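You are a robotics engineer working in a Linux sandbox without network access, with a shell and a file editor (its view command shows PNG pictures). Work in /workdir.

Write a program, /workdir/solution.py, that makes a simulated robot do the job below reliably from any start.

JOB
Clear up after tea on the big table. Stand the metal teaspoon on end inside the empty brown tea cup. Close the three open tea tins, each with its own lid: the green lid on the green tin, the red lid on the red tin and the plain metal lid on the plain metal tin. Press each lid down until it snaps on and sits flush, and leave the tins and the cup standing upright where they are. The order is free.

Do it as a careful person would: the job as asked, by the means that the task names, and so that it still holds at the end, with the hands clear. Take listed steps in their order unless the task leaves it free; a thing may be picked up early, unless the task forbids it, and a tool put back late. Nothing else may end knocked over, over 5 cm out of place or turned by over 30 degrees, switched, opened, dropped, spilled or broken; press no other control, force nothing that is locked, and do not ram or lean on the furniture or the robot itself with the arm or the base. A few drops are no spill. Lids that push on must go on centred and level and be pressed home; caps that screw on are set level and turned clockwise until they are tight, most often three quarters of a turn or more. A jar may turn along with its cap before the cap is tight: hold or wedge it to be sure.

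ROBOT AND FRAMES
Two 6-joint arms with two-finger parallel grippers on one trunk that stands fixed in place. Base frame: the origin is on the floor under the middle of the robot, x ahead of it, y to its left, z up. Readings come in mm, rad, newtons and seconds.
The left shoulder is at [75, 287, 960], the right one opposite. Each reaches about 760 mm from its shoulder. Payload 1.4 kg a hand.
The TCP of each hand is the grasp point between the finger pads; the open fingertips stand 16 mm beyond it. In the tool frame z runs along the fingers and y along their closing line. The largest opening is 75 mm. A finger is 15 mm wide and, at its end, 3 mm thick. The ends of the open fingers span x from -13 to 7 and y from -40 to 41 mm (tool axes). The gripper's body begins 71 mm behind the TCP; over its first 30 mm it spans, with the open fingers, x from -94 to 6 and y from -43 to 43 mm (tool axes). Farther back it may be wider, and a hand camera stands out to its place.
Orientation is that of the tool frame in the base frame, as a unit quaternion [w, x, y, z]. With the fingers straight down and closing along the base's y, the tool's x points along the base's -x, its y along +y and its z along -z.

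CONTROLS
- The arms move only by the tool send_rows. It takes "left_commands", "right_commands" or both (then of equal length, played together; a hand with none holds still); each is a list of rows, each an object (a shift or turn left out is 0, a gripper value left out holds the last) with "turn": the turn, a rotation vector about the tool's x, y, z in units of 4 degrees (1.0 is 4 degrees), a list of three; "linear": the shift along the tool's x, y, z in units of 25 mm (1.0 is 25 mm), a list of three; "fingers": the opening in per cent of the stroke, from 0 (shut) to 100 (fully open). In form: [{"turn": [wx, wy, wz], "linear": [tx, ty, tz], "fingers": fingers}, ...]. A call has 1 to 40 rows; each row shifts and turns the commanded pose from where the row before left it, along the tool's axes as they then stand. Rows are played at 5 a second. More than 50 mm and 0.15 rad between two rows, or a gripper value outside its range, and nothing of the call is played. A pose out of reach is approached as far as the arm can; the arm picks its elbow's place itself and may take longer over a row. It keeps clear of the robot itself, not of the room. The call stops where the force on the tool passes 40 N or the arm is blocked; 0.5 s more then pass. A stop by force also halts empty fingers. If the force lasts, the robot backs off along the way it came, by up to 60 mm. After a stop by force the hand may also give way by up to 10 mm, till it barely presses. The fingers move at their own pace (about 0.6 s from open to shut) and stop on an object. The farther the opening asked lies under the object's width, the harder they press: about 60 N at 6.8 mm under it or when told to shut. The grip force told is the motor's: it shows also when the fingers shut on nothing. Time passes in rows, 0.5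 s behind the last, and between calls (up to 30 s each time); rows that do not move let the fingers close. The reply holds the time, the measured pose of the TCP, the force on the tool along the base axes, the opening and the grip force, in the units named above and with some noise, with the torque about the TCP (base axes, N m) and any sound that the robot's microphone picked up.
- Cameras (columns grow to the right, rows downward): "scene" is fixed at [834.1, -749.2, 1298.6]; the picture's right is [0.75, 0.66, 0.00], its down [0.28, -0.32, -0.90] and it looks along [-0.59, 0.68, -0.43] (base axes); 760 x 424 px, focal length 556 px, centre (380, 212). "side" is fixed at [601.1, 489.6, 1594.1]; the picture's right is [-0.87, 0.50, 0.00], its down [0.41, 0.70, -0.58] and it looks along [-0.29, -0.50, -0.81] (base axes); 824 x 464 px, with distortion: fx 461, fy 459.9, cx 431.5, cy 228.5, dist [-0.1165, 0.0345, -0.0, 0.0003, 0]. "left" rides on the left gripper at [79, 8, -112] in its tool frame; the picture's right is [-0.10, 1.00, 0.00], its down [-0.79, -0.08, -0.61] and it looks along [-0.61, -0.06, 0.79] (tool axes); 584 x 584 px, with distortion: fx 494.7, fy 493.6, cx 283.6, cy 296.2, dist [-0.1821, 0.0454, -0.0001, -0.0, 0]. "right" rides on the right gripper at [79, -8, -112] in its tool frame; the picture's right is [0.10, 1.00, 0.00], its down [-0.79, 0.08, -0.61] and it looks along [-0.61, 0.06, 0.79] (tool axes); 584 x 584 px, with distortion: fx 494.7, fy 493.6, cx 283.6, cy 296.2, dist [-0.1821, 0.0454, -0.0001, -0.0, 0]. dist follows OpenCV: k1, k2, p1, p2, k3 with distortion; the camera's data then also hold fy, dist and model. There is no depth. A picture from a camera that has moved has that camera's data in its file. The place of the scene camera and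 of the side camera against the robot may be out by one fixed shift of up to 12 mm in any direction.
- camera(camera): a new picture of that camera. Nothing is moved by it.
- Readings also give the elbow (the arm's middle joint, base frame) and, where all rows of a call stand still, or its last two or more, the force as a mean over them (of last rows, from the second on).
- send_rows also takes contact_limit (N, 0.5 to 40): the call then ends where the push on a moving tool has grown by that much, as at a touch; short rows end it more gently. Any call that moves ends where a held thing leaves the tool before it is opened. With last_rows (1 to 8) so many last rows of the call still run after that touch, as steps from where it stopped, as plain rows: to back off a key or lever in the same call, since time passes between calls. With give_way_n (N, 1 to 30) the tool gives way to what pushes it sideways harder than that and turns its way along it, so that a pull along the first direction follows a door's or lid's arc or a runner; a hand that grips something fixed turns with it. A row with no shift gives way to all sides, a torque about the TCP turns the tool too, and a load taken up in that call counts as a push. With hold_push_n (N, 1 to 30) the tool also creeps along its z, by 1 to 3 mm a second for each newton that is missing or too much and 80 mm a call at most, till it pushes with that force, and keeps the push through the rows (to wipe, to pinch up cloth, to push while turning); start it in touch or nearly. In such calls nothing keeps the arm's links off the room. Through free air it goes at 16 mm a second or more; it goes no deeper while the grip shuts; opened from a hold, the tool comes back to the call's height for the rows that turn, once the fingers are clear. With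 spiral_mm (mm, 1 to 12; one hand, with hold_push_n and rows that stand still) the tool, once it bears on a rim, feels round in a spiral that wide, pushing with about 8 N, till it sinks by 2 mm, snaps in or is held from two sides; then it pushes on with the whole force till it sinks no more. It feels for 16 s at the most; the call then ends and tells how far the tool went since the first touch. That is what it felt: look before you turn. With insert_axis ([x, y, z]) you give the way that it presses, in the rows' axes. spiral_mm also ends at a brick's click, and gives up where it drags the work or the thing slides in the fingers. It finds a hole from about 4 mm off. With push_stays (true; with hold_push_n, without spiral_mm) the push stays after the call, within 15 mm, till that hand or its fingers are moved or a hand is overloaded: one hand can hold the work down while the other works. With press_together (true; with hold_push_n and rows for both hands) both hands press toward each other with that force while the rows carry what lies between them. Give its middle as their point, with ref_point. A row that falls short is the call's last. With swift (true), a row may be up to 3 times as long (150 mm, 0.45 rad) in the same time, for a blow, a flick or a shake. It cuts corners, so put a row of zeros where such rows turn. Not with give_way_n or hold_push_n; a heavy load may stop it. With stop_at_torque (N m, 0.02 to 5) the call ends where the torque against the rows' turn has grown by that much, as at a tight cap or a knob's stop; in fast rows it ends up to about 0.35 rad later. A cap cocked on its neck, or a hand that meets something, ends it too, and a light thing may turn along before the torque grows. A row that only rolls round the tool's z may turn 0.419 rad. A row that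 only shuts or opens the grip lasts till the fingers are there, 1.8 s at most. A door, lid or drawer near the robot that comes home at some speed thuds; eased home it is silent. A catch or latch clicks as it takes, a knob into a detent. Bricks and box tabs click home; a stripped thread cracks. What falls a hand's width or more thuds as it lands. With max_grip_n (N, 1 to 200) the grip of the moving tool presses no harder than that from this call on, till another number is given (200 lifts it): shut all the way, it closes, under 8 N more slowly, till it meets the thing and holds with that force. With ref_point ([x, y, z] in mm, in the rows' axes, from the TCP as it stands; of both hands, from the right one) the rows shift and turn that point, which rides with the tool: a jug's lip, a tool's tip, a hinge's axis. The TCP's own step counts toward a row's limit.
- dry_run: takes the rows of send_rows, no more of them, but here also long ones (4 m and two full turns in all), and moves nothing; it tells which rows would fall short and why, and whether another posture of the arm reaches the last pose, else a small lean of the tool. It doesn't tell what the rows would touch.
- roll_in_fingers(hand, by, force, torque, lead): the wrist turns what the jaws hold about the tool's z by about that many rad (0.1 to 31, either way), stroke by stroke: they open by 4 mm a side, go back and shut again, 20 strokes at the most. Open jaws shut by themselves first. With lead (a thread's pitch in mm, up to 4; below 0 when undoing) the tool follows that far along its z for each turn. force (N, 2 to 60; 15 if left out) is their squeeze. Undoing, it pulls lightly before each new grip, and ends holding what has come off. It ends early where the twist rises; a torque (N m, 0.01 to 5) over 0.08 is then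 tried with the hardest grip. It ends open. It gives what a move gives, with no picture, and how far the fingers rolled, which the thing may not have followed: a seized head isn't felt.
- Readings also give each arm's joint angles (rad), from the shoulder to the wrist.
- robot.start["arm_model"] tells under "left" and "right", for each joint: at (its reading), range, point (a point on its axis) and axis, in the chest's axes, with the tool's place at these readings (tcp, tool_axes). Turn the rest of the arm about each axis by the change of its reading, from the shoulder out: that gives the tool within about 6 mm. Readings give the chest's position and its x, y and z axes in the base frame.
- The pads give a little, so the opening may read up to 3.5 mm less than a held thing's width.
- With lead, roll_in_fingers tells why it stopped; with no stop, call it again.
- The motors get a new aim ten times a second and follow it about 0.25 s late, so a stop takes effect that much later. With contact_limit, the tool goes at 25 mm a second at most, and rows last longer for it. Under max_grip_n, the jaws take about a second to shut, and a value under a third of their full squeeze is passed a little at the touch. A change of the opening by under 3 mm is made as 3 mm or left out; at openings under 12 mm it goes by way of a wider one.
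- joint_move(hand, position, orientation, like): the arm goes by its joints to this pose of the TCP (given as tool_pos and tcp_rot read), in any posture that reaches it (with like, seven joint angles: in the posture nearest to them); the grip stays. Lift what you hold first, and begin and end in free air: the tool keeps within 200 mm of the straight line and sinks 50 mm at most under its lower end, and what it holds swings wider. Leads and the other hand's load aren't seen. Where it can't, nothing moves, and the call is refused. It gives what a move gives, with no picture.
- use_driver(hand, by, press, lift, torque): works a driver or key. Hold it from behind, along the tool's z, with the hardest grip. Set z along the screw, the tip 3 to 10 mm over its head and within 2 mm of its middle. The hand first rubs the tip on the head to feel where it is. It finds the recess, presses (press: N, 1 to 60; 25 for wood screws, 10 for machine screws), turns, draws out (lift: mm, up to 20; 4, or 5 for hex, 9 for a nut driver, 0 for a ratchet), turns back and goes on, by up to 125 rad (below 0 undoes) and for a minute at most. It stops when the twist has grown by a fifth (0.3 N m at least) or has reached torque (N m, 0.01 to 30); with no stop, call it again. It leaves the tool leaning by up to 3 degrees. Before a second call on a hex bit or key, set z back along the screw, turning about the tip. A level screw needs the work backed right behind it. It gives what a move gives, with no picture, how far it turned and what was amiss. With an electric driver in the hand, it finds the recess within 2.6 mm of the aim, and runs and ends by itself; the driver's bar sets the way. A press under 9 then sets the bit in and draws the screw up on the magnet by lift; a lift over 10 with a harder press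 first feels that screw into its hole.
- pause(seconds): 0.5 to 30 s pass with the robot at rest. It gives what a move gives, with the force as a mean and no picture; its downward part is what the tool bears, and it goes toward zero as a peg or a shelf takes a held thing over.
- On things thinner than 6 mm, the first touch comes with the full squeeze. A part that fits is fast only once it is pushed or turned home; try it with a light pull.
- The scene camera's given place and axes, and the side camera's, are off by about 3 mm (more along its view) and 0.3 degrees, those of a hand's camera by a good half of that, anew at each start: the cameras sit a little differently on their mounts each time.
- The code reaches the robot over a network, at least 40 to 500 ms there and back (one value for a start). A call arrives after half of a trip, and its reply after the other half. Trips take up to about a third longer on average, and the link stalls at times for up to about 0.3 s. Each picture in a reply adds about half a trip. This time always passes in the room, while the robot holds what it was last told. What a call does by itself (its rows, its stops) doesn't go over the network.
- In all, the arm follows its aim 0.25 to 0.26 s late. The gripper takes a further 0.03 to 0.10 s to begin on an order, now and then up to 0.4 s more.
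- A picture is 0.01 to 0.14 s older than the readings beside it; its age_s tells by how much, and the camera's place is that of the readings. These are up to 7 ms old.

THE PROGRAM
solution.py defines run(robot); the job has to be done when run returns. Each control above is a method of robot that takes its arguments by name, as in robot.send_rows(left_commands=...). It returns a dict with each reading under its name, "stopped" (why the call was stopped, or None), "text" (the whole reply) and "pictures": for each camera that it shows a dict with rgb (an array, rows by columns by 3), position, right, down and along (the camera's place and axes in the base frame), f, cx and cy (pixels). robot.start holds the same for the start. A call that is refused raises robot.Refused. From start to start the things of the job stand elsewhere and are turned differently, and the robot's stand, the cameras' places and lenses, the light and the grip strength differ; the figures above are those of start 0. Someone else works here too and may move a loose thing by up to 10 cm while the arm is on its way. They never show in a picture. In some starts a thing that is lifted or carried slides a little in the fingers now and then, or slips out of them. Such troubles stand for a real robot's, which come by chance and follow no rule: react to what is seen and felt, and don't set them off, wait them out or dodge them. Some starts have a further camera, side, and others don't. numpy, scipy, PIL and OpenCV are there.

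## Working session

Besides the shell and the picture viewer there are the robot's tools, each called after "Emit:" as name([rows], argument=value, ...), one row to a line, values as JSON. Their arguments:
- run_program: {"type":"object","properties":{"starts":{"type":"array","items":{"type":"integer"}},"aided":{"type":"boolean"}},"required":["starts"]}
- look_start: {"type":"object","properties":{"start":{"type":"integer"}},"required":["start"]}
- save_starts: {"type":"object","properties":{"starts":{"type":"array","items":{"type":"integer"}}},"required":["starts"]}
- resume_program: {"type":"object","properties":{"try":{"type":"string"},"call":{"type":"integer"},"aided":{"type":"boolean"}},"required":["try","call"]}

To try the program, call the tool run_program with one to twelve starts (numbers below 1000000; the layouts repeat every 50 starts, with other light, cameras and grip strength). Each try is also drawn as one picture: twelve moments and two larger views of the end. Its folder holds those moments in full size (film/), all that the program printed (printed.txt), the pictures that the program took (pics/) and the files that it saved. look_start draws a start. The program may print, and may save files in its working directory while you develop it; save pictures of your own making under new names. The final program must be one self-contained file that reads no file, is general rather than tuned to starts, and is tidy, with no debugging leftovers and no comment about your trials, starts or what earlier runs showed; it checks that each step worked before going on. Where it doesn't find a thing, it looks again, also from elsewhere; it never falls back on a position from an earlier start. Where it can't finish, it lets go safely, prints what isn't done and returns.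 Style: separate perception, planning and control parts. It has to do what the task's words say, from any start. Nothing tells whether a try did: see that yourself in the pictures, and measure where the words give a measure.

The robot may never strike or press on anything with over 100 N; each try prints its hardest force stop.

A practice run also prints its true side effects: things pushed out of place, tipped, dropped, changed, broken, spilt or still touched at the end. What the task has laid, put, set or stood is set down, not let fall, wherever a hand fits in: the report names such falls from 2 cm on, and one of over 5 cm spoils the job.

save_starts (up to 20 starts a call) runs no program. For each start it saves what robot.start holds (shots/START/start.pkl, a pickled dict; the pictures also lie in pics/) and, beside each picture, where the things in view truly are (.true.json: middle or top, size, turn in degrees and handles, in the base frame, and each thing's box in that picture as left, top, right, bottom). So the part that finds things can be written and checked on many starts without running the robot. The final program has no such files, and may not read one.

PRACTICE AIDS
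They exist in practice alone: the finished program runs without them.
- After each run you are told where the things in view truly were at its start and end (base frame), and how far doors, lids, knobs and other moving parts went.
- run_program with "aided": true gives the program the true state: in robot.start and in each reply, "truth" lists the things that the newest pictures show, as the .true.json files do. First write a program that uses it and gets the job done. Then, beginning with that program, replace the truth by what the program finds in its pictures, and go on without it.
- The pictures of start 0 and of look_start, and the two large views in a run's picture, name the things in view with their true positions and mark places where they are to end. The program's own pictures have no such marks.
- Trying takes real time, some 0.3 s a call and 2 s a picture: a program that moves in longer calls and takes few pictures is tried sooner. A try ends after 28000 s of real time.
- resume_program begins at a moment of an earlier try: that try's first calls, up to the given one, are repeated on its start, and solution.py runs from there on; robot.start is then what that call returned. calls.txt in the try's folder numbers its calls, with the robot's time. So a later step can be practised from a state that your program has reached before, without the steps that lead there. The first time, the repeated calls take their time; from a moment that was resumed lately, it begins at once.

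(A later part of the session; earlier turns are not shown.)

```bash
cd /workdir && cat dev/src/00_head.py dev/src/10_arm.py dev/src/20_view.py dev/src/26_scene.py
```

```text
"""Clear up after tea: close three tins with their lids, stand the teaspoon in the brown cup.

Parts: geometry, the arm's model, perception, planning, control, and the job itself.
Lengths are in mm, angles in rad, positions in the base frame unless said otherwise.
"""
from contextlib import suppress
from dataclasses import dataclass
from itertools import combinations, product
from typing import NamedTuple

import cv2
import numpy as np
from scipy.ndimage import maximum_filter
from scipy.optimize import least_squares
from scipy.spatial.transform import Rotation

# ============================================================ geometry

UP = np.array([0.0, 0.0, 1.0])
DEG = np.pi / 180


def length(v):
    return np.linalg.norm(v, axis=-1)


def unit(v):
    return v / np.maximum(np.linalg.norm(v, axis=-1, keepdims=True), 1e-12)


def rot_x(a):
    c, s = np.cos(a), np.sin(a)
    return np.array([[1, 0, 0], [0, c, -s], [0, s, c]])


def rot_y(a):
    c, s = np.cos(a), np.sin(a)
    return np.array([[c, 0, s], [0, 1, 0], [-s, 0, c]])


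def rot_z(a):
    c, s = np.cos(a), np.sin(a)
    return np.array([[c, -s, 0], [s, c, 0], [0, 0, 1]])


def turn_by(vector):
    return Rotation.from_rotvec(vector).as_matrix()


def turn_of(matrix):
    return Rotation.from_matrix(matrix).as_rotvec()


def angle_between(a, b):
    return np.arctan2(length(np.cross(a, b)), a @ b)


def turn_between(a, b):
    """The shortest turn that takes direction a to direction b."""
    return turn_by(unit(np.cross(a, b)) * angle_between(a, b))


def heading(yaw):
    return np.array([np.cos(yaw), np.sin(yaw), 0.0])


def yaw_of(v):
    return np.arctan2(v[1], v[0])


def across(v, axis):
    """The part of v that lies square to a unit axis."""
    return v - (v @ axis)[..., None] * axis


def square_to(axis):
    """Two unit vectors square to an axis and to each other; for an upright one, y and -x."""
    first = unit(np.cross(axis, [1.0, 0.0, 0.0] if abs(axis[0]) < 0.8 else UP))
    return first, np.cross(axis, first)


def circle(axis, count):
    """Unit vectors evenly spread round an axis."""
    first, second = square_to(axis)
    angles = np.linspace(0, 2 * np.pi, count, endpoint=False)
    return np.outer(np.cos(angles), first) + np.outer(np.sin(angles), second)


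def hand_axes(yaw, pitch):
    """Tool axes with a level closing line; the fingers lean by pitch from straight down toward yaw."""
    return rot_z(yaw) @ rot_y(np.pi - pitch)


class Pose(NamedTuple):
    pos: np.ndarray
    axes: np.ndarray

    def apply(self, points):
        return self.pos + points @ self.axes.T

    def shifted(self, by):
        return Pose(self.pos + by, self.axes)

    def then(self, inner):
        """Where a pose lies that is given in this one's frame."""
        return Pose(self.apply(inner.pos), self.axes @ inner.axes)

    def inverse(self):
        return Pose(-self.pos @ self.axes, self.axes.T)


# ============================================================ the arm's model

class Kinematics:
    """Closed-form model of one arm as its motors read it, measured out of robot.start['arm_model']."""

    def __init__(self, model, chest):
        used = [0, 1, 3, 4, 5, 6]
        points = np.array(model["point"])[used] + chest
        axes = np.array(model["axis"])[used]
        tcp, tool = np.array(model["tcp"]) + chest, np.array(model["tool_axes"]).T
        wrist = points[4] + axes[4] * ((points[3] - points[4]) @ axes[4])
        self.foot = np.array([points[0, 0], points[0, 1], points[1, 2]])
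        self.crank = length(points[1, :2] - points[0, :2])
        self.upper = length(points[2] - points[1])
        self.fore = length(points[3] - points[2])
        self.neck = length(wrist - points[3])
        self.wrist_to_tcp = tool.T @ (tcp - wrist)
        self.home = self.inverse(Pose(tcp, tool))
        sign = np.sign(np.sum(self.frames(self.home)[1] * axes, axis=1))
        spans = np.array(model["range"])[used] - np.array(model["at"])[used, None]
        self.limits = np.sort(self.home[:, None] + sign[:, None] * spans, axis=1)

    def frames(self, q):
        """The pose of the TCP, the joints' axes, and points on them."""
        turn = rot_z(q[0])
        side = turn[:, 1]
        pitch = np.cumsum(q[1:4])
        link = [turn @ [np.sin(a), 0.0, np.cos(a)] for a in pitch]
        shoulder = self.foot + self.crank * turn[:, 0]
        elbow = shoulder + self.upper * link[0]
        knuckle = elbow + self.fore * link[1]
        wrist = knuckle + self.neck * link[2]
        hand = turn @ rot_y(pitch[2])
        tool = hand @ rot_x(q[4]) @ rot_z(q[5])
        axes = np.array([UP, side, side, side, hand[:, 0], tool[:, 2]])
        points = np.array([self.foot, shoulder, elbow, knuckle, wrist, wrist])
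        return Pose(wrist + tool @ self.wrist_to_tcp, tool), axes, points

    def pose(self, q):
        return self.frames(q)[0]

    def inverse(self, pose):
        """Joint angles for a pose; the elbow is straight where the pose is too far."""
        wrist = pose.apply(-self.wrist_to_tcp) - self.foot
        yaw = yaw_of(wrist)
        local = rot_z(-yaw) @ pose.axes
        pitch = np.arctan2(local[0, 2], local[2, 2]) % (2 * np.pi)
        swing = -np.arcsin(np.clip(local[1, 2], -1, 1))
        roll = yaw_of((rot_x(-swing) @ rot_y(-pitch) @ local)[:, 0])
        out = length(wrist[:2]) - self.crank - self.neck * np.sin(pitch)
        high = wrist[2] - self.neck * np.cos(pitch)
        cosine = (out ** 2 + high ** 2 - self.upper ** 2 - self.fore ** 2) / (2 * self.upper * self.fore)
        bend = np.arccos(np.clip(cosine, -1, 1))
        lift = np.arctan2(out, high) - np.arctan2(self.fore * np.sin(bend), self.upper + self.fore * np.cos(bend))
        return np.array([yaw, lift, bend, pitch - lift - bend, swing, roll])

    def room(self, q):
        """How far the joints are from the nearest limit, or from a straight elbow."""
        return min(np.min(q - self.limits[:, 0]), np.min(self.limits[:, 1] - q), q[2] - 0.25)

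    def allowed(self, q):
        """The nearest joint angles that keep within the limits, with the elbow bent."""
        short = max(0.2 - q[2], 0.0)
        return np.clip(q + short * np.array([0, -0.5, 1, -0.5, 0, 0]), self.limits[:, 0] + 0.01, self.limits[:, 1] - 0.01)

    def levers(self, q):
        """How the TCP moves with each joint, one row a joint."""
        pose, axes, points = self.frames(q)
        return np.cross(axes, pose.pos - points)


def read_pose(reply, side):
    w, x, y, z = reply[f"{side}_tcp_rot"]
    return Pose(np.array(reply[f"{side}_tool_pos"], float), Rotation.from_quat([x, y, z, w]).as_matrix())


def camera_pose(picture):
    u, _, vt = np.linalg.svd(np.array([picture["right"], picture["down"], picture["along"]], float).T)
    return Pose(np.array(picture["position"], float), u @ vt)


class ArmModel:
    """Where a hand truly is for given joint readings. The errors are learnt from the hand's pictures."""

    JOINT_DOUBT = np.array([0.5, 0.5, 0.5, 3.0, 3.0, 3.0]) * DEG
    PLACE_DOUBT = 5.0

    def __init__(self, start, side):
        self.side = side
        self.kinematics = Kinematics(start["arm_model"][side], np.array(start["chest position"]))
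        self.mount = read_pose(start, side).inverse().then(camera_pose(start["pictures"][side]))
        self.mount_error = np.zeros(3)
        self.errors = np.zeros(9)

    def pose(self, joints):
        return self.kinematics.pose(joints + self.errors[:6]).shifted(self.errors[6:])

    def joints(self, pose):
        return self.kinematics.inverse(pose.shifted(-self.errors[6:])) - self.errors[:6]

    def joints_in(self, picture):
        """The joint readings at which the hand took a picture."""
        return self.kinematics.inverse(camera_pose(picture).then(self.mount.inverse()))

    def room(self, pose):
        """How freely a pose is reached, in rad of the joints; below zero, it is not."""
        joints = self.joints(pose)
        return min(self.kinematics.room(joints), self.kinematics.room(joints + self.errors[:6]),
                   0.03 + self.gap_to_trunk(self.kinematics.pose(joints)) / 100)

    def gap_to_trunk(self, pose):
        """How much nearer the robot lets a hand come to the trunk's beam and to its own arm's foot."""
        tcp, camera, wrist = pose.apply(np.array([np.zeros(3), self.mount.pos, -self.kinematics.wrist_to_tcp])) \
            - self.kinematics.foot
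        return min(max(camera[0] - 135, camera[2] + 75), max(tcp[0] - 175, tcp[2] + 60),
                   length(camera[:2]) - 100, max(length(wrist[:2]) - 195, wrist[2] - 60))

    def bearing(self, place):
        """The yaw of a place as seen from the arm's foot."""
        return yaw_of(place - self.kinematics.foot)

    def strain(self):
        """The errors as multiples of what is to be expected of them."""
        home = self.kinematics.home
        shift = self.pose(home).pos - self.kinematics.pose(home).pos
        return np.r_[self.errors[:6] / self.JOINT_DOUBT, shift / self.PLACE_DOUBT]


# ============================================================ perception: pictures

TABLE = 740.0
OPEN = 75.0

# Corners of a finger, of its carrier and of the gripper's body in the tool frame; the first two count y from the pad.
FINGER_HULL = np.array([[7, 0, 16], [-7, 0, 16], [7, 3.5, 16], [7, 9, -12], [-20, 0, -12], [7, 26, -56],
                        [7, 26, -75], [7, 0, -75], [-60, 0, -75], [-60, 26, -75]], float)
CARRIER_HULL = np.array(list(product((-92, 7), (0, 26), (-58, -70))), float)
BODY_HULL = np.array(list(product((-95, 8), (-44, 44), (-68, -100))), float)


def gripper_hulls(opening):
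    fingers = product((FINGER_HULL, CARRIER_HULL), (-1, 1))
    return [BODY_HULL] + [(hull + [0, opening / 2, 0]) * [1, side, 1] for hull, side in fingers]


class Picture:
    """One picture, with its camera's lens and place."""

    def __init__(self, picture):
        self.eye, self.axes = camera_pose(picture)
        self.focal = np.array([picture["f"], picture.get("fy", picture["f"])], float)
        self.middle = np.array([picture["cx"], picture["cy"]], float) - 0.5
        self.dist = np.array(picture.get("dist", np.zeros(5)), float)
        rgb = np.asarray(picture["rgb"])[..., :3].astype(np.float32) / 255
        self.lab = cv2.cvtColor(cv2.GaussianBlur(rgb, (0, 0), 0.7), cv2.COLOR_RGB2Lab)
        self.free = np.zeros(rgb.shape[:2], np.uint8)
        self.free[2:-2, 2:-2] = 1

    def cover(self, points, margin=5):
        """Mark what lies behind a convex body as hidden."""
        hull = cv2.convexHull(np.clip(self.project(points), -3000, 3000).astype(np.int32))
        cv2.fillConvexPoly(self.free, hull, 0)
        cv2.polylines(self.free, [hull], True, 0, 2 * margin)

    def project(self, points):
        local = (points - self.eye) @ self.axes
        xy = local[..., :2] / np.maximum(local[..., 2:], 1.0)
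        r2 = np.minimum(np.sum(xy ** 2, axis=-1, keepdims=True), 1.5)
        k1, k2, _, _, k3 = self.dist
        return xy * (1 + r2 * (k1 + r2 * (k2 + r2 * k3))) * self.focal + self.middle

    def colours(self, pixels):
        return resample(self.lab, pixels, cv2.INTER_LINEAR)

    def sees(self, pixels):
        return resample(self.free, pixels, cv2.INTER_NEAREST) > 0


class View(Picture):
    """A picture of a hand's camera, with the camera placed where the hand truly is."""

    def __init__(self, picture, model, opening):
        super().__init__(picture)
        self.model, self.joints = model, model.joints_in(picture)
        self.place()
        for hull in gripper_hulls(opening):
            self.cover(self.hand.apply(hull))

    def place(self):
        """Put the camera where the arm's model now says it was."""
        self.hand = self.model.pose(self.joints)
        self.eye, self.axes = self.hand.then(self.model.mount.shifted(self.model.mount_error))


def resample(image, pixels, how):
    flat = pixels.reshape(-1, pixels.shape[-2], 2).astype(np.float32)
    values = cv2.remap(image, flat, None, how, borderMode=cv2.BORDER_REPLICATE)
    return values.reshape(pixels.shape[:-1] + image.shape[2:])


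def centre_camera(model, views):
    """Correct the camera's place along the closing line, by where the dark open fingers show."""
    z = np.linspace(-10, 12, 12)
    inner = np.stack([np.interp(z, (-12, 16), (-20, -7)), np.interp(z, (-12, 12), (-1.1, 0.4)), z], axis=1)
    outer = np.stack([7 + 0 * z, np.interp(z, (-12, 12), (7.4, 3.2)), z], axis=1)
    shifts = np.multiply.outer(np.arange(-4, 4, 0.1), [0, 1, 0])
    contrast = np.zeros(len(shifts))
    for view, side, (edge, outward) in product(views, (-1, 1), ((inner, -1), (outer, 1))):
        for off in (-0.7, 0.7):
            line = (edge + [0, OPEN / 2 + off * outward, 0]) * [1, side, 1]
            light = view.colours(view.project(view.hand.apply(line + shifts[:, None])))[..., 0]
            contrast += np.sign(off) * light.mean(axis=1)
    model.mount_error -= shifts[np.argmax(cv2.blur(contrast[:, None], (1, 9)))]
    for view in views:
        view.place()


# ============================================================ perception: the scene

class Sighting:
    """A standing thing as one picture shows it, kept in the camera's own frame."""

    def __init__(self, name, view, shape, fix):
        self.name, self.view, self.shape, self.seen = name, view, shape, fix.seen
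        self.top, self.axis = (fix.pos - view.eye) @ view.axes, fix.axis @ view.axes
        range_doubt = np.r_[0.008 * (fix.pos - view.eye), 0.0, 0.0]
        spread = fix.spread[:5, :5] + np.outer(range_doubt, range_doubt) + np.diag([0.8] * 3 + [0.4 * DEG] * 2) ** 2
        self.whiten = np.linalg.inv(np.linalg.cholesky(spread[2:, 2:]))
        self.gain = spread[:2, 2:] @ np.linalg.inv(spread[2:, 2:])

    def measure(self):
        """Its top if it stands upright on the table, and by how many sigmas the picture says otherwise."""
        top, axis = self.view.eye + self.view.axes @ self.top, self.view.axes @ self.axis
        amiss = np.array([top[2] - TABLE - self.shape.height, axis[0], axis[1]])
        return np.append(top[:2] - self.gain @ amiss, TABLE + self.shape.height), self.whiten @ amiss


def calibrate(models, sightings):
    """Find the arms' errors with which things stand upright on the table and stay put between pictures."""
    sure = [s for s in sightings if s.seen > 0.55]
    views = {s.view for s in sure}
    pairs = []
    for late, sighting in enumerate(sure):
        pairs += [(early, late) for early in range(late) if sure[early].name == sighting.name][-2:]

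    def residuals(errors):
        for model, own in zip(models, errors.reshape(len(models), -1)):
            model.errors = own
        for view in views:
            view.place()
        measures = [s.measure() for s in sure]
        return np.concatenate([model.strain() for model in models] + [amiss for _, amiss in measures]
                              + [(measures[a][0] - measures[b][0])[:2] / 2.0 for a, b in pairs])

    errors = np.concatenate([model.errors for model in models])
    scale = np.tile([DEG] * 6 + [3.0] * 3, len(models))
    for tolerance in (8.0, 2.0):
        errors = least_squares(residuals, errors, x_scale=scale, loss="cauchy", f_scale=tolerance, ftol=1e-3).x
    residuals(errors)
    for sighting in sightings:
        sighting.view.place()


class Scene:
    """What is known of the table: where the top of each round thing, and the spoon, were last seen."""

    SPOON_EVIDENCE = 1.92

    def __init__(self, models):
        self.models = models
        self.shapes = {"green lid": CADDY_LID, "red lid": CADDY_LID, "metal lid": METAL_LID,
                       "green tin": CADDY, "red tin": CADDY, "metal tin": METAL_TIN, "cup": CUP}
        self.sightings = []
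        self.places = {}
        self.spoon = None

    def take_in(self, views):
        """Learn from pictures taken from above; gives the names of the things found in them."""
        fresh = [Sighting(name, view, self.shapes[name], fix)
                 for view in views for name, fix in find_round_things(view, self.shapes)]
        found = self.add(fresh)
        for view in views:
            view.place()
        spoons = [(evidence - self.doubt(fix.pos), fix) for view in views for evidence, fix in find_spoons(view)]
        evidence, spoon = max(spoons, key=lambda entry: entry[0], default=(0.0, None))
        if evidence > self.SPOON_EVIDENCE:
            self.spoon = spoon
            found.add("spoon")
        return found

    def doubt(self, place):
        """What speaks against the spoon lying there: other things stand far back, and it is not moved far."""
        far_back = place[0] > self.back() + 80
        far_off = self.spoon is not None and length(place - self.spoon.pos) > 130
        return 0.15 * far_back + 0.15 * far_off

    def add(self, fresh):
        self.sightings += fresh
        calibrate(self.models, self.sightings)
        found = set()
        for sighting in fresh:
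            top, amiss = sighting.measure()
            if length(amiss) < 5:
                self.places[sighting.name] = top
                found.add(sighting.name)
        return found

    def confirm(self, view, name):
        """The exact fix of a thing in a close picture, or None if it is not where it was."""
        shape = self.shapes[name]
        fix = find_close_by(view, name, shape, self.places[name])
        if fix is None:
            return None
        sighting = Sighting(name, view, shape, fix)
        self.add([sighting])
        view.place()
        return fit(view, shape, standing(sighting.measure()[0]), (3.0, 3.0, 1.5), 0.5 * DEG, reaches=(8, 5, 3))

    def place_of(self, name):
        if name == "spoon":
            return self.spoon.pos if self.spoon else None
        return self.places.get(name)

    def forget(self, name):
        if name == "spoon":
            self.spoon = None
        self.places.pop(name, None)

    def put_together(self, lid, tin):
        self.shapes[tin] = closed(self.shapes[tin], self.shapes.pop(lid))
        self.places[tin] = self.places[tin] + LID_RISE * UP
        self.forget(lid)

    def back(self):
        """How far out the table is taken to hold nothing but the things of the job."""
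        return np.median([top[0] for name, top in self.places.items() if not name.endswith("lid")] or SEARCHED[0])

    def spoon_spots(self):
        """Other poses for the spoon, nearest first, in which it lies where things have been seen standing."""
        feet = np.vstack([s.measure()[0] + 30 * circle(UP, 8) for s in self.sightings if length(s.measure()[1]) < 3])
        table = cv2.convexHull(feet[:, :2].astype(np.float32))
        shifts = sorted(product(range(-120, 121, 30), range(-200, 201, 50), [0]), key=lambda shift: np.hypot(*shift[:2]))
        for shift, yaw in product(shifts, np.arange(0, 360, 30) * DEG):
            spoon = Pose(self.spoon.pos + shift, rot_z(yaw))
            ends = spoon.apply(np.outer([SPOON.END, SPOON.BOWL], [1, 0, 0]))
            if all(cv2.pointPolygonTest(table, (x, y), False) > 0 for x, y, _ in ends):
                yield spoon

    def posts(self, *but):
        """The things as upright cylinders: rows of x, y, radius and the top's height."""
        rows = [(*top[:2], self.shapes[name].radius, top[2]) for name, top in self.places.items() if name not in but]
        if self.spoon and "spoon" not in but:
            rows += [(*(self.spoon.pos + x * self.spoon.axes[:, 0])[:2], radius, TABLE + 14)
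                     for x, radius in ((-60, 10), (-40, 10), (-20, 10), (0, 10), (20, 10), (40, 15), (55, 15))]
        return np.array(rows).reshape(-1, 4)
```

```bash
cd /workdir && cat dev/src/22_fit.py dev/src/24_find.py dev/rec.py; cat dev/t29.py dev/lib.py dev/sum.py
```

```text
# ============================================================ perception: shapes and their fit

@dataclass(frozen=True)
class Round:
    """A round thing, placed by the middle of its top. Its circles are (radius, depth below the top).

    Rims show all the way round from above, bands on the near side only; a wall joins two circles.
    Its colour is read on the circles of its skin.
    """
    height: float
    radius: float
    rims: tuple
    bands: tuple
    walls: tuple
    skin: tuple
    least_score: float = 0.68

    def outline(self, axes, toward):
        """The edges shown to an eye that lies at toward from it: points and their tangents."""
        axis = axes[:, 2]
        front = unit(across(toward, axis))
        side = np.cross(axis, front)
        above, away = toward @ axis, max(toward @ front, 1e-6)
        points, tangents = [], []
        for number, (radius, depth) in enumerate(self.rims + self.bands):
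            if number < len(self.rims) and above + depth > 0.06 * away:
                angles = np.linspace(-np.pi, np.pi, 60, endpoint=False)
            else:
                angles = np.linspace(-0.88, 0.88, 24) * np.arccos(min(radius / away, 1.0))
            out = np.outer(np.cos(angles), front) + np.outer(np.sin(angles), side)
            points.append(radius * out - depth * axis)
            tangents.append(np.cross(axis, out))
        for (r0, d0), (r1, d1) in self.walls:
            cosine = (r0 - (r1 - r0) / (d1 - d0) * (above + d0)) / away
            for sign in (-1, 1) if abs(cosine) < 1 else ():
                out = cosine * front + sign * np.sqrt(1 - cosine ** 2) * side
                line = np.linspace(r0 * out - d0 * axis, r1 * out - d1 * axis, max(4, int((d1 - d0) / 3.5)))
                points.append(line)
                tangents.append(np.tile(unit(line[1] - line[0]), (len(line), 1)))
        return np.vstack(points), np.vstack(tangents)

    def hull(self):
        ring = self.radius * circle(UP, 24)
        return np.vstack([ring, ring - self.height * UP])


def closed(tin, lid):
    """The shape of a tin with its lid pressed home."""
    def lowered(circles):
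        return tuple((radius, depth + LID_RISE) for radius, depth in circles)

    return Round(tin.height + LID_RISE, lid.radius, lid.rims, lid.bands + lowered(tin.bands[2:]),
                 lid.walls + (lowered(tin.walls[-1]),), lowered(tin.skin))


class Teaspoon:
    """The spoon as it lies, placed by the point of the table under its middle; x runs toward the bowl."""

    END, NECK, BOWL, TIP = -70.0, 20.0, 47.5, 70.0
    BOWL_HEIGHT = 11.5

    def spine(self, x):
        """Points on the middle line of the handle."""
        return np.stack([x, 0 * x, np.interp(x, (self.END, self.NECK), (2.0, 13.0))], axis=-1)

    def lines(self, up_to=NECK):
        """The two sides of the handle, its end, and the bowl's rim."""
        x = np.linspace(self.END + 4, up_to, 24)
        half = np.outer(np.interp(x, (self.END, self.END + 22, self.NECK), (4.3, 4.3, 2.0)), [0, 1, 0])
        end = np.array([[self.END + 1, -1.5, 2.0], [self.END + 1, 1.5, 2.0]])
        angles = np.linspace(-2.7, 2.7, 30)
        bowl = np.stack([self.BOWL + (self.TIP - self.BOWL) * np.cos(angles),
                         14 * np.sin(angles) * (1 - 0.12 * np.cos(angles)), self.BOWL_HEIGHT + 0 * angles], axis=1)
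        return [self.spine(x) + half, self.spine(x) - half, end, bowl]

    def outline(self, axes, toward):
        lines = [line @ axes.T for line in self.lines()]
        return np.vstack(lines), np.vstack([unit(np.gradient(line, axis=0)) for line in lines])

    def hull(self):
        return self.outline(np.eye(3), UP)[0][::3]

    def surround(self):
        """Points on the table about a centimetre outside the outline."""
        x = np.linspace(self.END, self.TIP, 15)
        half = np.interp(x, (self.END, self.NECK, self.BOWL, self.TIP), (13, 13, 24, 18))
        ends = list(product((self.END - 10, self.TIP + 12), (-5, 0, 5), [4]))
        return np.vstack([np.column_stack([x, side * half, 4 + 0 * x]) for side in (-1, 1)] + [ends])


class Handle(Teaspoon):
    """The part of the spoon that sticks out of a cup."""

    def lines(self, up_to=Teaspoon.END + 55):
        return super().lines(up_to)[:3]


CADDY_LID = Round(28.0, 37.4, rims=((36.75, 0.2),), bands=((37.4, 27.0),), walls=(((37.4, 3.0), (37.4, 26.0)),),
                  skin=((10, 0), (20, 0), (30, 0), (37, 8), (37, 18)), least_score=0.75)
METAL_LID = Round(28.0, 36.5, rims=((35.5, 0.2),), bands=((36.5, 27.2),), walls=(((36.5, 3.0), (36.5, 26.0)),),
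                  skin=((10, 0), (20, 0), (30, 0)))
CADDY = Round(109.0, 36.0, rims=((33.6, 0.2),), bands=((33.6, 23.2), (35.9, 24.1), (35.9, 26.1)),
              walls=(((33.6, 3.0), (33.6, 20.0)), ((35.9, 31.0), (35.9, 102.0))),
              skin=((36, 31), (36, 40), (36, 50), (36, 60), (36, 68)))
METAL_TIN = Round(131.0, 36.0, rims=((32.6, 0.2),), bands=((32.7, 23.7), (35.8, 31.3), (35.8, 124.0)),
                  walls=(((32.7, 3.0), (32.7, 20.0)), ((35.8, 38.0), (35.8, 118.0))),
                  skin=((36, 40), (36, 55), (36, 70), (36, 85)))
CUP = Round(78.0, 34.0, rims=((33.8, 0.0), (29.6, 0.0)), bands=((33.5, 4.2), (33.5, 8.2)),
            walls=(((33.5, 12.0), (31.4, 52.0)),), skin=((10, 0), (20, 0), (32, 20), (31, 35)))
SPOON, HANDLE = Teaspoon(), Handle()
LID_RISE = 4.0


@dataclass
class Fix:
    """A fitted pose: how well the edges match, what part of them is in view, and the covariance."""
    pos: np.ndarray
    axes: np.ndarray
    score: float
    seen: float
    spread: np.ndarray

    @property
    def axis(self):
        return self.axes[:, 2]


def standing(pos, axis=UP):
    return Pose(pos, np.column_stack(square_to(axis) + (axis,)))


def edges_near(view, points, tangents, reach):
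    """For each point: its pixel and normal, and the places and strengths of the edges along the normal."""
    pixels = view.project(points)
    along = unit(view.project(points + 0.3 * tangents) - pixels)
    normals = along[:, ::-1] * [1, -1]
    steps = np.arange(-reach - 2, reach + 3)
    grid = (pixels[:, None, None] + np.linspace(-3, 3, 5)[:, None, None] * along[:, None, None]
            + steps[:, None] * normals[:, None, None])
    profile = view.colours(grid).mean(axis=1)
    slope = length(profile[:, 2:] - profile[:, :-2]) / 2
    free = view.sees(grid[:, 2])[:, 2:-2]
    before, here, after = slope[:, :-2], slope[:, 1:-1], slope[:, 2:]
    peak = (here > before) & (here >= after) & free
    places = steps[2:-2] + peak * 0.5 * (before - after) / np.minimum(before - 2 * here + after, -1e-6)
    return pixels, normals, places, peak * here ** 2 / (here ** 2 + 1.5 ** 2), free[:, reach]


def fit(view, shape, guess, slack, lean, spin=0.1 * DEG, reaches=(14, 8, 5, 3)):
    """Move a shape, by about slack, lean and spin at most, until its outline lies on the picture's edges."""
    prior = np.diag(np.r_[np.broadcast_to(slack, 3), lean, lean, spin] ** -2.0)
    change = np.zeros(6)
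    for reach in reaches:
        pos = guess.pos + change[:3]
        points, tangents = shape.outline(guess.axes @ turn_by(change[3:]), view.eye - pos)
        pixels, normals, places, strengths, free = edges_near(view, pos + points, tangents, reach)
        moves = list(np.eye(3)) + [np.cross(hinge, points) for hinge in guess.axes.T]
        slopes = np.stack([np.sum((view.project(pos + points + 0.01 * move) - pixels) * normals, axis=1) / 0.01
                           for move in moves], axis=1)
        step = np.zeros(6)
        for blur in np.geomspace(reach / 2, max(reach / 5, 0.7), 6):
            weights = strengths * np.exp(-0.5 * ((places - (slopes @ step)[:, None]) / blur) ** 2)
            weights /= (weights.sum(axis=1, keepdims=True) + 0.15) * 4 * max(blur, 1.0) ** 2
            normal = slopes.T @ (slopes * weights.sum(axis=1)[:, None]) + prior
            step = np.linalg.solve(normal, slopes.T @ (weights * places).sum(axis=1) - prior @ change)
        change += step
    hits = (strengths * np.exp(-0.5 * ((places - (slopes @ step)[:, None]) / 1.2) ** 2)).max(axis=1)
    return Fix(guess.pos + change[:3], guess.axes @ turn_by(change[3:]), hits[free].sum() / (free.sum() + 3),
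               free.mean(), np.linalg.inv(normal))


# ============================================================ perception: finding things

SEARCHED = (200.0, 720.0), (-560.0, 560.0)
MAP_STEP = 2.0
MAP_X, MAP_Y = np.mgrid[-24:25, -24:25] * MAP_STEP


def from_above(view, height):
    """The picture laid flat on a level plane: its points, their colours, and which of them are in view."""
    xs, ys = (np.arange(low, high, MAP_STEP) for low, high in SEARCHED)
    grid = np.stack(np.meshgrid(xs, ys, [height], indexing="ij"), axis=-1)[:, :, 0]
    pixels = view.project(grid)
    return grid, view.colours(pixels), view.sees(pixels)


def ring_kernel(radius, width):
    ring = np.exp(-0.5 * ((np.hypot(MAP_X, MAP_Y) - radius) / width) ** 2)
    return ring / ring.sum()


def peaks(response, least, count):
    """Where the highest peaks of a map lie, as indices."""
    found = zip(*np.nonzero((response == maximum_filter(response, 15)) & (response > least)))
    return sorted(found, key=lambda index: -response[index])[:count]


def hue_of(lab):
    return np.degrees(np.arctan2(lab[..., 2], lab[..., 1]))


def ring_places(view, shape):
    """Places where a ring of the size of a shape's top shows at the height of that top."""
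    grid, lab, free = from_above(view, TABLE + shape.height)
    gx, gy = (cv2.Sobel(lab, cv2.CV_32F, *order) / 8 for order in ((0, 1), (1, 0)))
    weight = cv2.erode(free.astype(np.float32), None) / (np.sum(gx ** 2 + gy ** 2, axis=-1) + 1.5 ** 2)
    lines = np.sum(gx ** 2 - gy ** 2, axis=-1) * weight, np.sum(2 * gx * gy, axis=-1) * weight
    twice = 2 * np.arctan2(MAP_Y, MAP_X)
    rings = [ring_kernel(scale * shape.rims[0][0], 1.5) for scale in (0.92, 1.0, 1.08)]
    response = np.max([cv2.filter2D(lines[0], -1, ring * np.cos(twice))
                       + cv2.filter2D(lines[1], -1, ring * np.sin(twice)) for ring in rings], axis=0)
    return [grid[peak] for peak in peaks(response, 0.25, 7)]


def skin_colours(view, shape, fix):
    """Lightness, chroma and hue (in degrees) of the parts of a fitted thing that tell its colour."""
    out = circle(fix.axis, 36)
    facing = out @ unit(across(view.eye - fix.pos, fix.axis)) > 0.4
    points = np.vstack([radius * out[facing | (depth == 0)] - depth * fix.axis for radius, depth in shape.skin])
    pixels = view.project(fix.pos + points)
    lab = view.colours(pixels)[view.sees(pixels)]
    return lab[:, 0], length(lab[:, 1:]), hue_of(lab)


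def looks_like(name, view, shape, fix):
    """Whether a fitted thing has the colours of the thing of that name."""
    light, chroma, hue = skin_colours(view, shape, fix)
    if len(light) < 12:
        return False
    green = np.mean((hue > 104) & (chroma > 14))
    red = np.mean((hue > 0) & (hue < 50) & (chroma > 28))
    most = 0.5 if name.endswith("lid") else 0.06
    if name.startswith("green"):
        return green > max(most, 3 * red)
    if name.startswith("red"):
        return red > max(most, 3 * green)
    if name == "cup":
        return np.median(light) < 32 and 25 < np.median(hue) < 80
    return np.median(light) > 20 and max(green, red) < 1.2 * most


def find_round_things(view, shapes):
    """Names and fixes of the named shapes that stand in a picture taken from well above them."""
    found = []
    for shape in dict.fromkeys(shapes.values()):
        for place in ring_places(view, shape):
            fix = fit(view, shape, standing(place), 25.0, 4 * DEG)
            if fix.score > shape.least_score and fix.seen > 0.45 and abs(fix.pos[2] - place[2]) < 35:
                found += [(name, fix) for name in shapes if shapes[name] is shape and looks_like(name, view, shape, fix)]
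    return found


def best_fit(view, shape, guesses, *freedom):
    return max((fit(view, shape, guess, *freedom) for guess in guesses), key=lambda fix: fix.score)


def find_spoons(view):
    """What may be the spoon lying on the table, as (evidence, fix): a grey blob and line with wood all round."""
    grid, lab, free = from_above(view, TABLE + SPOON.BOWL_HEIGHT)
    if free.sum() < 100:
        return []
    wood = max(np.percentile(lab[..., 2][free], 70), 8.0)
    wood_hue = np.median(hue_of(lab[free & (lab[..., 2] >= min(0.8 * wood, lab[..., 2][free].max()))]))

    def greyness(colours):
        return np.clip(1 - colours[..., 2] / wood, 0, 1)

    def handle_contrast(places, turns):
        spine = SPOON.spine(np.linspace(SPOON.END + 5, SPOON.NECK - 5, 16))
        lanes = spine + np.array([[0, 0, 0], [0, -10, 0], [0, 10, 0]])[:, None]
        pixels = view.project(places[:, None] + np.einsum("tij,lpj->ltpi", turns, lanes))
        middle, left, right = greyness(view.colours(pixels))
        return np.mean(np.clip(middle - np.maximum(left, right), -0.1, 0.3) * view.sees(pixels[0]), axis=1)

    def wood_round(fix):
        pixels = view.project(fix.pos + SPOON.surround() @ fix.axes.T)
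        colours = view.colours(pixels)[view.sees(pixels)]
        return np.sum((colours[:, 2] > 0.45 * wood) & (np.abs(hue_of(colours) - wood_hue) < 12)) / max(len(colours), 1)

    grey = np.where(free, greyness(lab), 0.3).astype(np.float32)
    blobs = cv2.filter2D(grey, -1, ring_kernel(0, 7.0) - ring_kernel(29, 3.0))
    turns = np.array([rot_z(yaw) for yaw in np.arange(0, 360, 1.5) * DEG])
    found = []
    for peak in peaks(blobs, 0.22, 16):
        places = grid[peak] - turns @ [SPOON.BOWL, 0, SPOON.BOWL_HEIGHT]
        best = np.argmax(handle_contrast(places, turns))
        guesses = [Pose(places[best] + turns[best] @ [x, 0, 0], turns[best]) for x in (-7, 0, 7)]
        fix = best_fit(view, SPOON, guesses, (8.0, 8.0, 1.0), 0.5 * DEG, 4 * DEG, (8, 5, 3, 3))
        if fix.seen > 0.75:
            contrast = blobs[peak] + handle_contrast(fix.pos[None], fix.axes[None])[0]
            found.append((fix.score + wood_round(fix) + 0.6 * contrast, fix))
    return found


def find_close_by(view, name, shape, top):
    """The fix of a standing thing that a close picture shows within some millimetres of top, or None."""
    guesses = [standing(top + [x, y, 0]) for x, y in product((-12, -4, 4, 12), repeat=2)]
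    fix = best_fit(view, shape, guesses, (8.0, 8.0, 4.0), 1.5 * DEG)
    return fix if fix.score > 0.5 and fix.seen > 0.3 and looks_like(name, view, shape, fix) else None


def find_spoon_close_by(view, spoon):
    """The fix of the spoon if a close picture shows it lying within some millimetres of that pose, or None."""
    guesses = [Pose(spoon.pos + spoon.axes @ [x, y, 0], spoon.axes) for x, y in product((-5, 5), (-8, -4, 0, 4, 8))]
    fix = best_fit(view, SPOON, guesses, (5.0, 5.0, 1.0), 0.5 * DEG, 2 * DEG)
    note('  spoon close', fix.pos - spoon.pos, fix.score, fix.seen)  #D
    return fix if fix.score > 0.42 else None


def handle_shows(view, spoons):
    """Whether the spoon's handle is seen in about one of these poses."""
    note('  handle', best_fit(view, HANDLE, spoons, 3.0, 3 * DEG, 3 * DEG, (8, 5, 3, 3)).score)  #D
    return best_fit(view, HANDLE, spoons, 3.0, 3 * DEG, 3 * DEG, (8, 5, 3, 3)).score > 0.52


def cup_has_gone(before, after, rim):
    """Whether the light table shows in a fixed camera's later picture where the dark cup stood."""
    inside = np.vstack([radius * circle(UP, 12) - depth * UP for radius, depth in product((12, 24), (0, 15, 30, 45))])
    pixels = before.project(rim + inside)
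    change = after.colours(pixels) - before.colours(pixels)
    note('  cup change', np.mean((change[:, 0] > 12) & (change[:, 2] > 8) & before.sees(pixels)))  #D
    return np.mean((change[:, 0] > 12) & (change[:, 2] > 8) & before.sees(pixels)) > 0.15


def find_in_hand(view, shape, held):
    """The pose in the tool frame of a held lid, which may have slid or turned from held, or None."""
    guesses = [view.hand.then(Pose(held.pos + [x, 0, z], rot_y(turn * DEG) @ held.axes))
               for x, z, turn in product((-6, 0, 6), (-6, 0, 6), (-12, 0, 12))]
    fix = best_fit(view, shape, guesses, 5.0, 6 * DEG)
    return view.hand.inverse().then(fix) if fix.score > 0.5 else None



import pickle as _pk, traceback as _tb
np.set_printoptions(precision=1, suppress=True, linewidth=200, legacy='1.25')
def note(*a):
    s=' '.join(f'{x:.2f}' if isinstance(x,float) else str(x) for x in a)
    REC.notes.append(f'[{len(REC.log)-1}] '+s); REC.log.append(('note',{}, {},s)) if False else None
class _Rec:
    def __init__(s, robot):
        s._r = robot; s.start = robot.start; s.Refused = robot.Refused; s.log = [('start', {}, robot.start, '')]; s.tag=''; s.notes=[]
    def __getattr__(s, name):
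        fn = getattr(s._r, name)
        def call(**k):
            r = fn(**k)
            c = dict(r)
            if c.get('pictures'):
                c['pictures'] = {n: {**p, 'rgb': cv2.imencode('.png', p['rgb'])[1]} for n, p in c['pictures'].items()}
            s.log.append((name, k, c, s.tag))
            if r.get('stopped') or r.get('heard'): note('!!', r.get('stopped'), r.get('heard'))
            return r
        return call
_run = run
_print = print
def print(*a): note('PRINT',*a); _print(*a)
def run(robot):
    global REC
    REC = r = _Rec(robot)
    try: _run(r)
    except Exception:
        note(_tb.format_exc()); raise
    finally:
        _pk.dump(r.log, open('log.pkl', 'wb')); open('notes.txt','w').write('\n'.join(r.notes)+'\n')
exec(open('/workdir/dev/lib.py').read())
from truth import load
rng=np.random.default_rng(1)
class FS:
    def __init__(s,p): s.p=p
    def measure(s): return s.p,np.zeros(3)
def layout(i):
    s,T=load(i); M=models_of(s); sc=Scene(list(M.values()))
    def th(n): return sorted([t for t in T if t['name']==n and 'size' in t],key=lambda t:t['centre'][1])
    D={'green lid':th('tea caddy lid')[0],'red lid':th('tea caddy lid')[1],'green tin':th('tea caddy')[0],'red tin':th('tea caddy')[1],'metal lid':th('tea tin lid')[0],'metal tin':th('tea tin')[0],'cup':th('brown tea cup')[0]}; sp=th('teaspoon')[0]
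    for n,t in D.items(): sc.places[n]=np.r_[t['centre'][:2],TABLE+sc.shapes[n].height]
    sc.sightings=[FS(p) for p in sc.places.values()]
    sc.spoon=Pose(np.r_[sp['centre'][:2],TABLE],rot_z(sp['yaw']*DEG))
    return sc,[Planner(M[n],sc) for n in M]
def shift():
    return rng.uniform(55,100)*heading(rng.uniform(0,2*np.pi))
def desc(p,sc): return f"{p.merit:.0f}{p.side[:1]}"+(f"({p.grip.facing},{p.grip.pitch/DEG:.0f},{p.grip.along:.0f})" if p.grip else '')+('L' if p.lay_at else '')
if __name__=='__main__':
  for i in range(int(sys.argv[1]),30,2):
    sc,P=layout(i)
    for c in ('green','red','metal'): sc.put_together(c+' lid',c+' tin')
    s0=sc.spoon; t0=time.time(); o=[desc(plan_spoon(P,sc),sc)]; t1=time.time()-t0
    while len(o)<5:
        sc.spoon=s0.shifted(shift() if (i,len(o))!=(11,1) else np.array([68,-3,0.]))
        pts=sc.spoon.apply(SPOON.hull())
        if gap_to(sc.posts('spoon'),pts)<8 or pts[:,0].min()<270: continue
        p=plan_spoon(P,sc); o.append(desc(p,sc)+(f' @{sc.spoon.pos[:2].round()}' if p.merit<3 else ''))
    print(i,' | '.join(o),f'{t1:.0f}s',flush=True)
import sys,glob,pickle,time
sys.path.insert(0,'/workdir/dev')
for _f in sorted(glob.glob('/workdir/dev/src/*.py')): exec(compile(open(_f).read(),_f,'exec'))
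from logs import *
def note(*a): pass
np.set_printoptions(precision=2, suppress=True, linewidth=200)
def q2R(q): return Rotation.from_quat([q[1],q[2],q[3],q[0]]).as_matrix()
def models_of(s): return {n:ArmModel(s,n) for n in ('left','right')}
def true_things(tr):
    out={}
    for base,names in (('tea caddy',('green tin','red tin')),('tea caddy lid',('green lid','red lid'))):
        for t in tr:
            if t['name']==base and 'size' in t: out.setdefault(base,[]).append(t)
    one={'tea tin':'metal tin','tea tin lid':'metal lid','brown tea cup':'cup','teaspoon':'spoon'}
    res=[(one[t['name']],t) for t in tr if t['name'] in one and 'size' in t]
    for base,kind in (('tea caddy','tin'),('tea caddy lid','lid')):
        for t in out.get(base,[]): res.append((('green ' if t['centre'][1]<-70 else 'red ')+kind,t))
    return dict(res)
def views_of(path):
    L=readlog(path); M=models_of(L[0][2]); out=[]
    for name,k,r,tag in L:
        if 'left_tool_pos' in r: last=r
        if name!='camera': continue
        for n,p in r['pictures'].items():
            if n in M:
                v=View(p,M[n],last[n+'_grip_width']); v.rgb=p['rgb']; v.tag=tag; v.arm=n; v.truth=true_things(r.get('truth') or []); v.last=last
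                out.append(v)
    return M,out
def true_calibrate(M,V,skip=('cup',)):
    S=[]
    for v in V:
        if v.eye[2]>1030: S+=[Sighting(n,v,SHAPES[n],f) for n,f in find_round_things(v,SHAPES)]
    calibrate(list(M.values()),S)
    def ttop(s):
        t=s.view.truth.get(s.name); return None if t is None else np.array(t['centre'][:2])
    for rnd in range(3):
        S=[s for s in S if s.name not in skip and ttop(s) is not None and length(s.measure()[0][:2]-ttop(s))<25 and s.score>.7]
        def res(e):
            for m,o in zip(M.values(),e.reshape(2,-1)): m.errors=o[:9]; m.mount_error=o[9:]
            for v in V: v.place()
            ms=[s.measure() for s in S]
            return np.concatenate([np.r_[m.strain(),m.mount_error/1.5] for m in M.values()]+[np.r_[a,(p[:2]-ttop(s))/1.] for (p,a),s in zip(ms,S)])
        e=least_squares(res,np.concatenate([np.r_[m.errors,m.mount_error] for m in M.values()]),x_scale=np.tile([DEG]*6+[3]*6,2),loss='cauchy',f_scale=3).x; res(e)
        if rnd==2: break
        S=[]
        for v in V:
            for n,t in v.truth.items():
                if n in SHAPES and t.get('tilt',0)==0 and t['foot_top_z'][0]<742:
                    P=np.r_[t['centre'][:2],TABLE+SHAPES[n].height]
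                    if (P-v.eye)@v.axes[:,2]<60: continue
                    f=fit(v,SHAPES[n],standing(P),6,1.5*DEG)
                    if f.seen>.6: S.append(Sighting(n,v,SHAPES[n],f))
    return S
def loadV(st):
    out=[]
    for d in pickle.load(open(f'/tmp/V{st}.pkl','rb')):
        v=View.__new__(View); v.__dict__.update(d); out.append(v)
    return out
SHAPES=Scene([]).shapes
import os
def cached_views(run):
    """views of a run, self-calibrated, with truth shifted into the self-calibrated frame"""
    L=readlog(f'/workdir/runs/{run}/log.pkl'); M=models_of(L[0][2]); V=[]
    for i,(name,k,r,tag) in enumerate(L):
        if 'left_tool_pos' in r: last=r
        if name!='camera': continue
        for n,p in r['pictures'].items():
            if n in M:
                v=View(p,M[n],last[n+'_grip_width']); v.rgb=p['rgb']; v.arm=n; v.truth=true_things(r.get('truth') or []); v.last=last; v.i=i; v.run=run; v.opening=last[n+'_grip_width']
                V.append(v)
    c=f'/workdir/runs/{run}/cal.pkl'
    if not os.path.exists(c):
        for n in M: centre_camera(M[n],[v for v in V if v.arm==n and v.eye[2]>1030 and v.opening>74][:4])
        S=[Sighting(n,v,SHAPES[n],f) for v in V if v.eye[2]>1030 for n,f in find_round_things(v,SHAPES) if n in v.truth and length(f.pos[:2]-v.truth[n]['centre'][:2])<45 and v.truth[n]['foot_top_z'][0]<742 and not (n.endswith('tin') and v.truth.get(n.replace('tin','lid'),{'centre':[0,0,0]})['centre'][2]>800)]
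        calibrate(list(M.values()),S)
        sh=np.median([s.measure()[0][:2]-s.view.truth[s.name]['centre'][:2] for s in S],axis=0)
        pickle.dump(({n:(m.errors,m.mount_error) for n,m in M.items()},sh),open(c,'wb'))
    E,sh=pickle.load(open(c,'rb'))
    for n,m in M.items(): m.errors,m.mount_error=E[n]
    for v in V: v.place(); v.shift=np.r_[sh,0]
    return V
def true_spoon(v):
    t=v.truth.get('spoon')
    if t and t['foot_top_z'][1]<756: return Pose(np.r_[t['centre'][:2],TABLE]+v.shift,rot_z(t['yaw']*DEG))
import sys,re,os,pickle
exec(open('/workdir/dev/lib.py').read())
for run in sys.argv[1:]:
    N=open(run+'/notes.txt').read().split('\n'); o=[]; hooks=0; force=0
    for l in N:
        t=l.split('] ',1)[-1].strip(); w=t.split()
        if not w: continue
        if w[0]=='plan': o.append(f'|{w[1][0]}{w[2][0] if w[1]!="spoon" else "p"}'+(f'{w[3][0]}{float(w[4]):.0f}' if w[1]!='spoon' else f'{w[2][0]}{float(w[3]):.0f}'+('' if t.endswith('None)') else 'L')))
        elif w[0]=='hook': hooks+=1
        elif w[0]=='press': force=w[1]
        elif w[0]=='closed': o.append(f'h{hooks} F{force}'+('' if w[1]=='True' and w[2]!='None' else ' ?'+w[1]+w[2])); hooks=0
        elif w[0]=='handle': o.append('H'+w[1])
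        elif w[0]=='into': o.append(f'c{float(w[2]):.0f}')
        elif w[0]=='tin' and w[-1]=='None': o.append('notin')
        elif w[0]=='PRINT' and w[1]!='all': o.append('<'+t[6:60]+'>')
        elif w[0]=='LOST': o.append('LOST')
        elif w[0]=='survey': o.append('S')
        elif w[0]=='held':
            x=np.array(re.findall(r'-?\d+\.?\d*',t),float)
            if abs(x[3:]).max()>2.5: o.append(f'tilt{x[3:]}')
    print(os.path.basename(run),' '.join(o))
```

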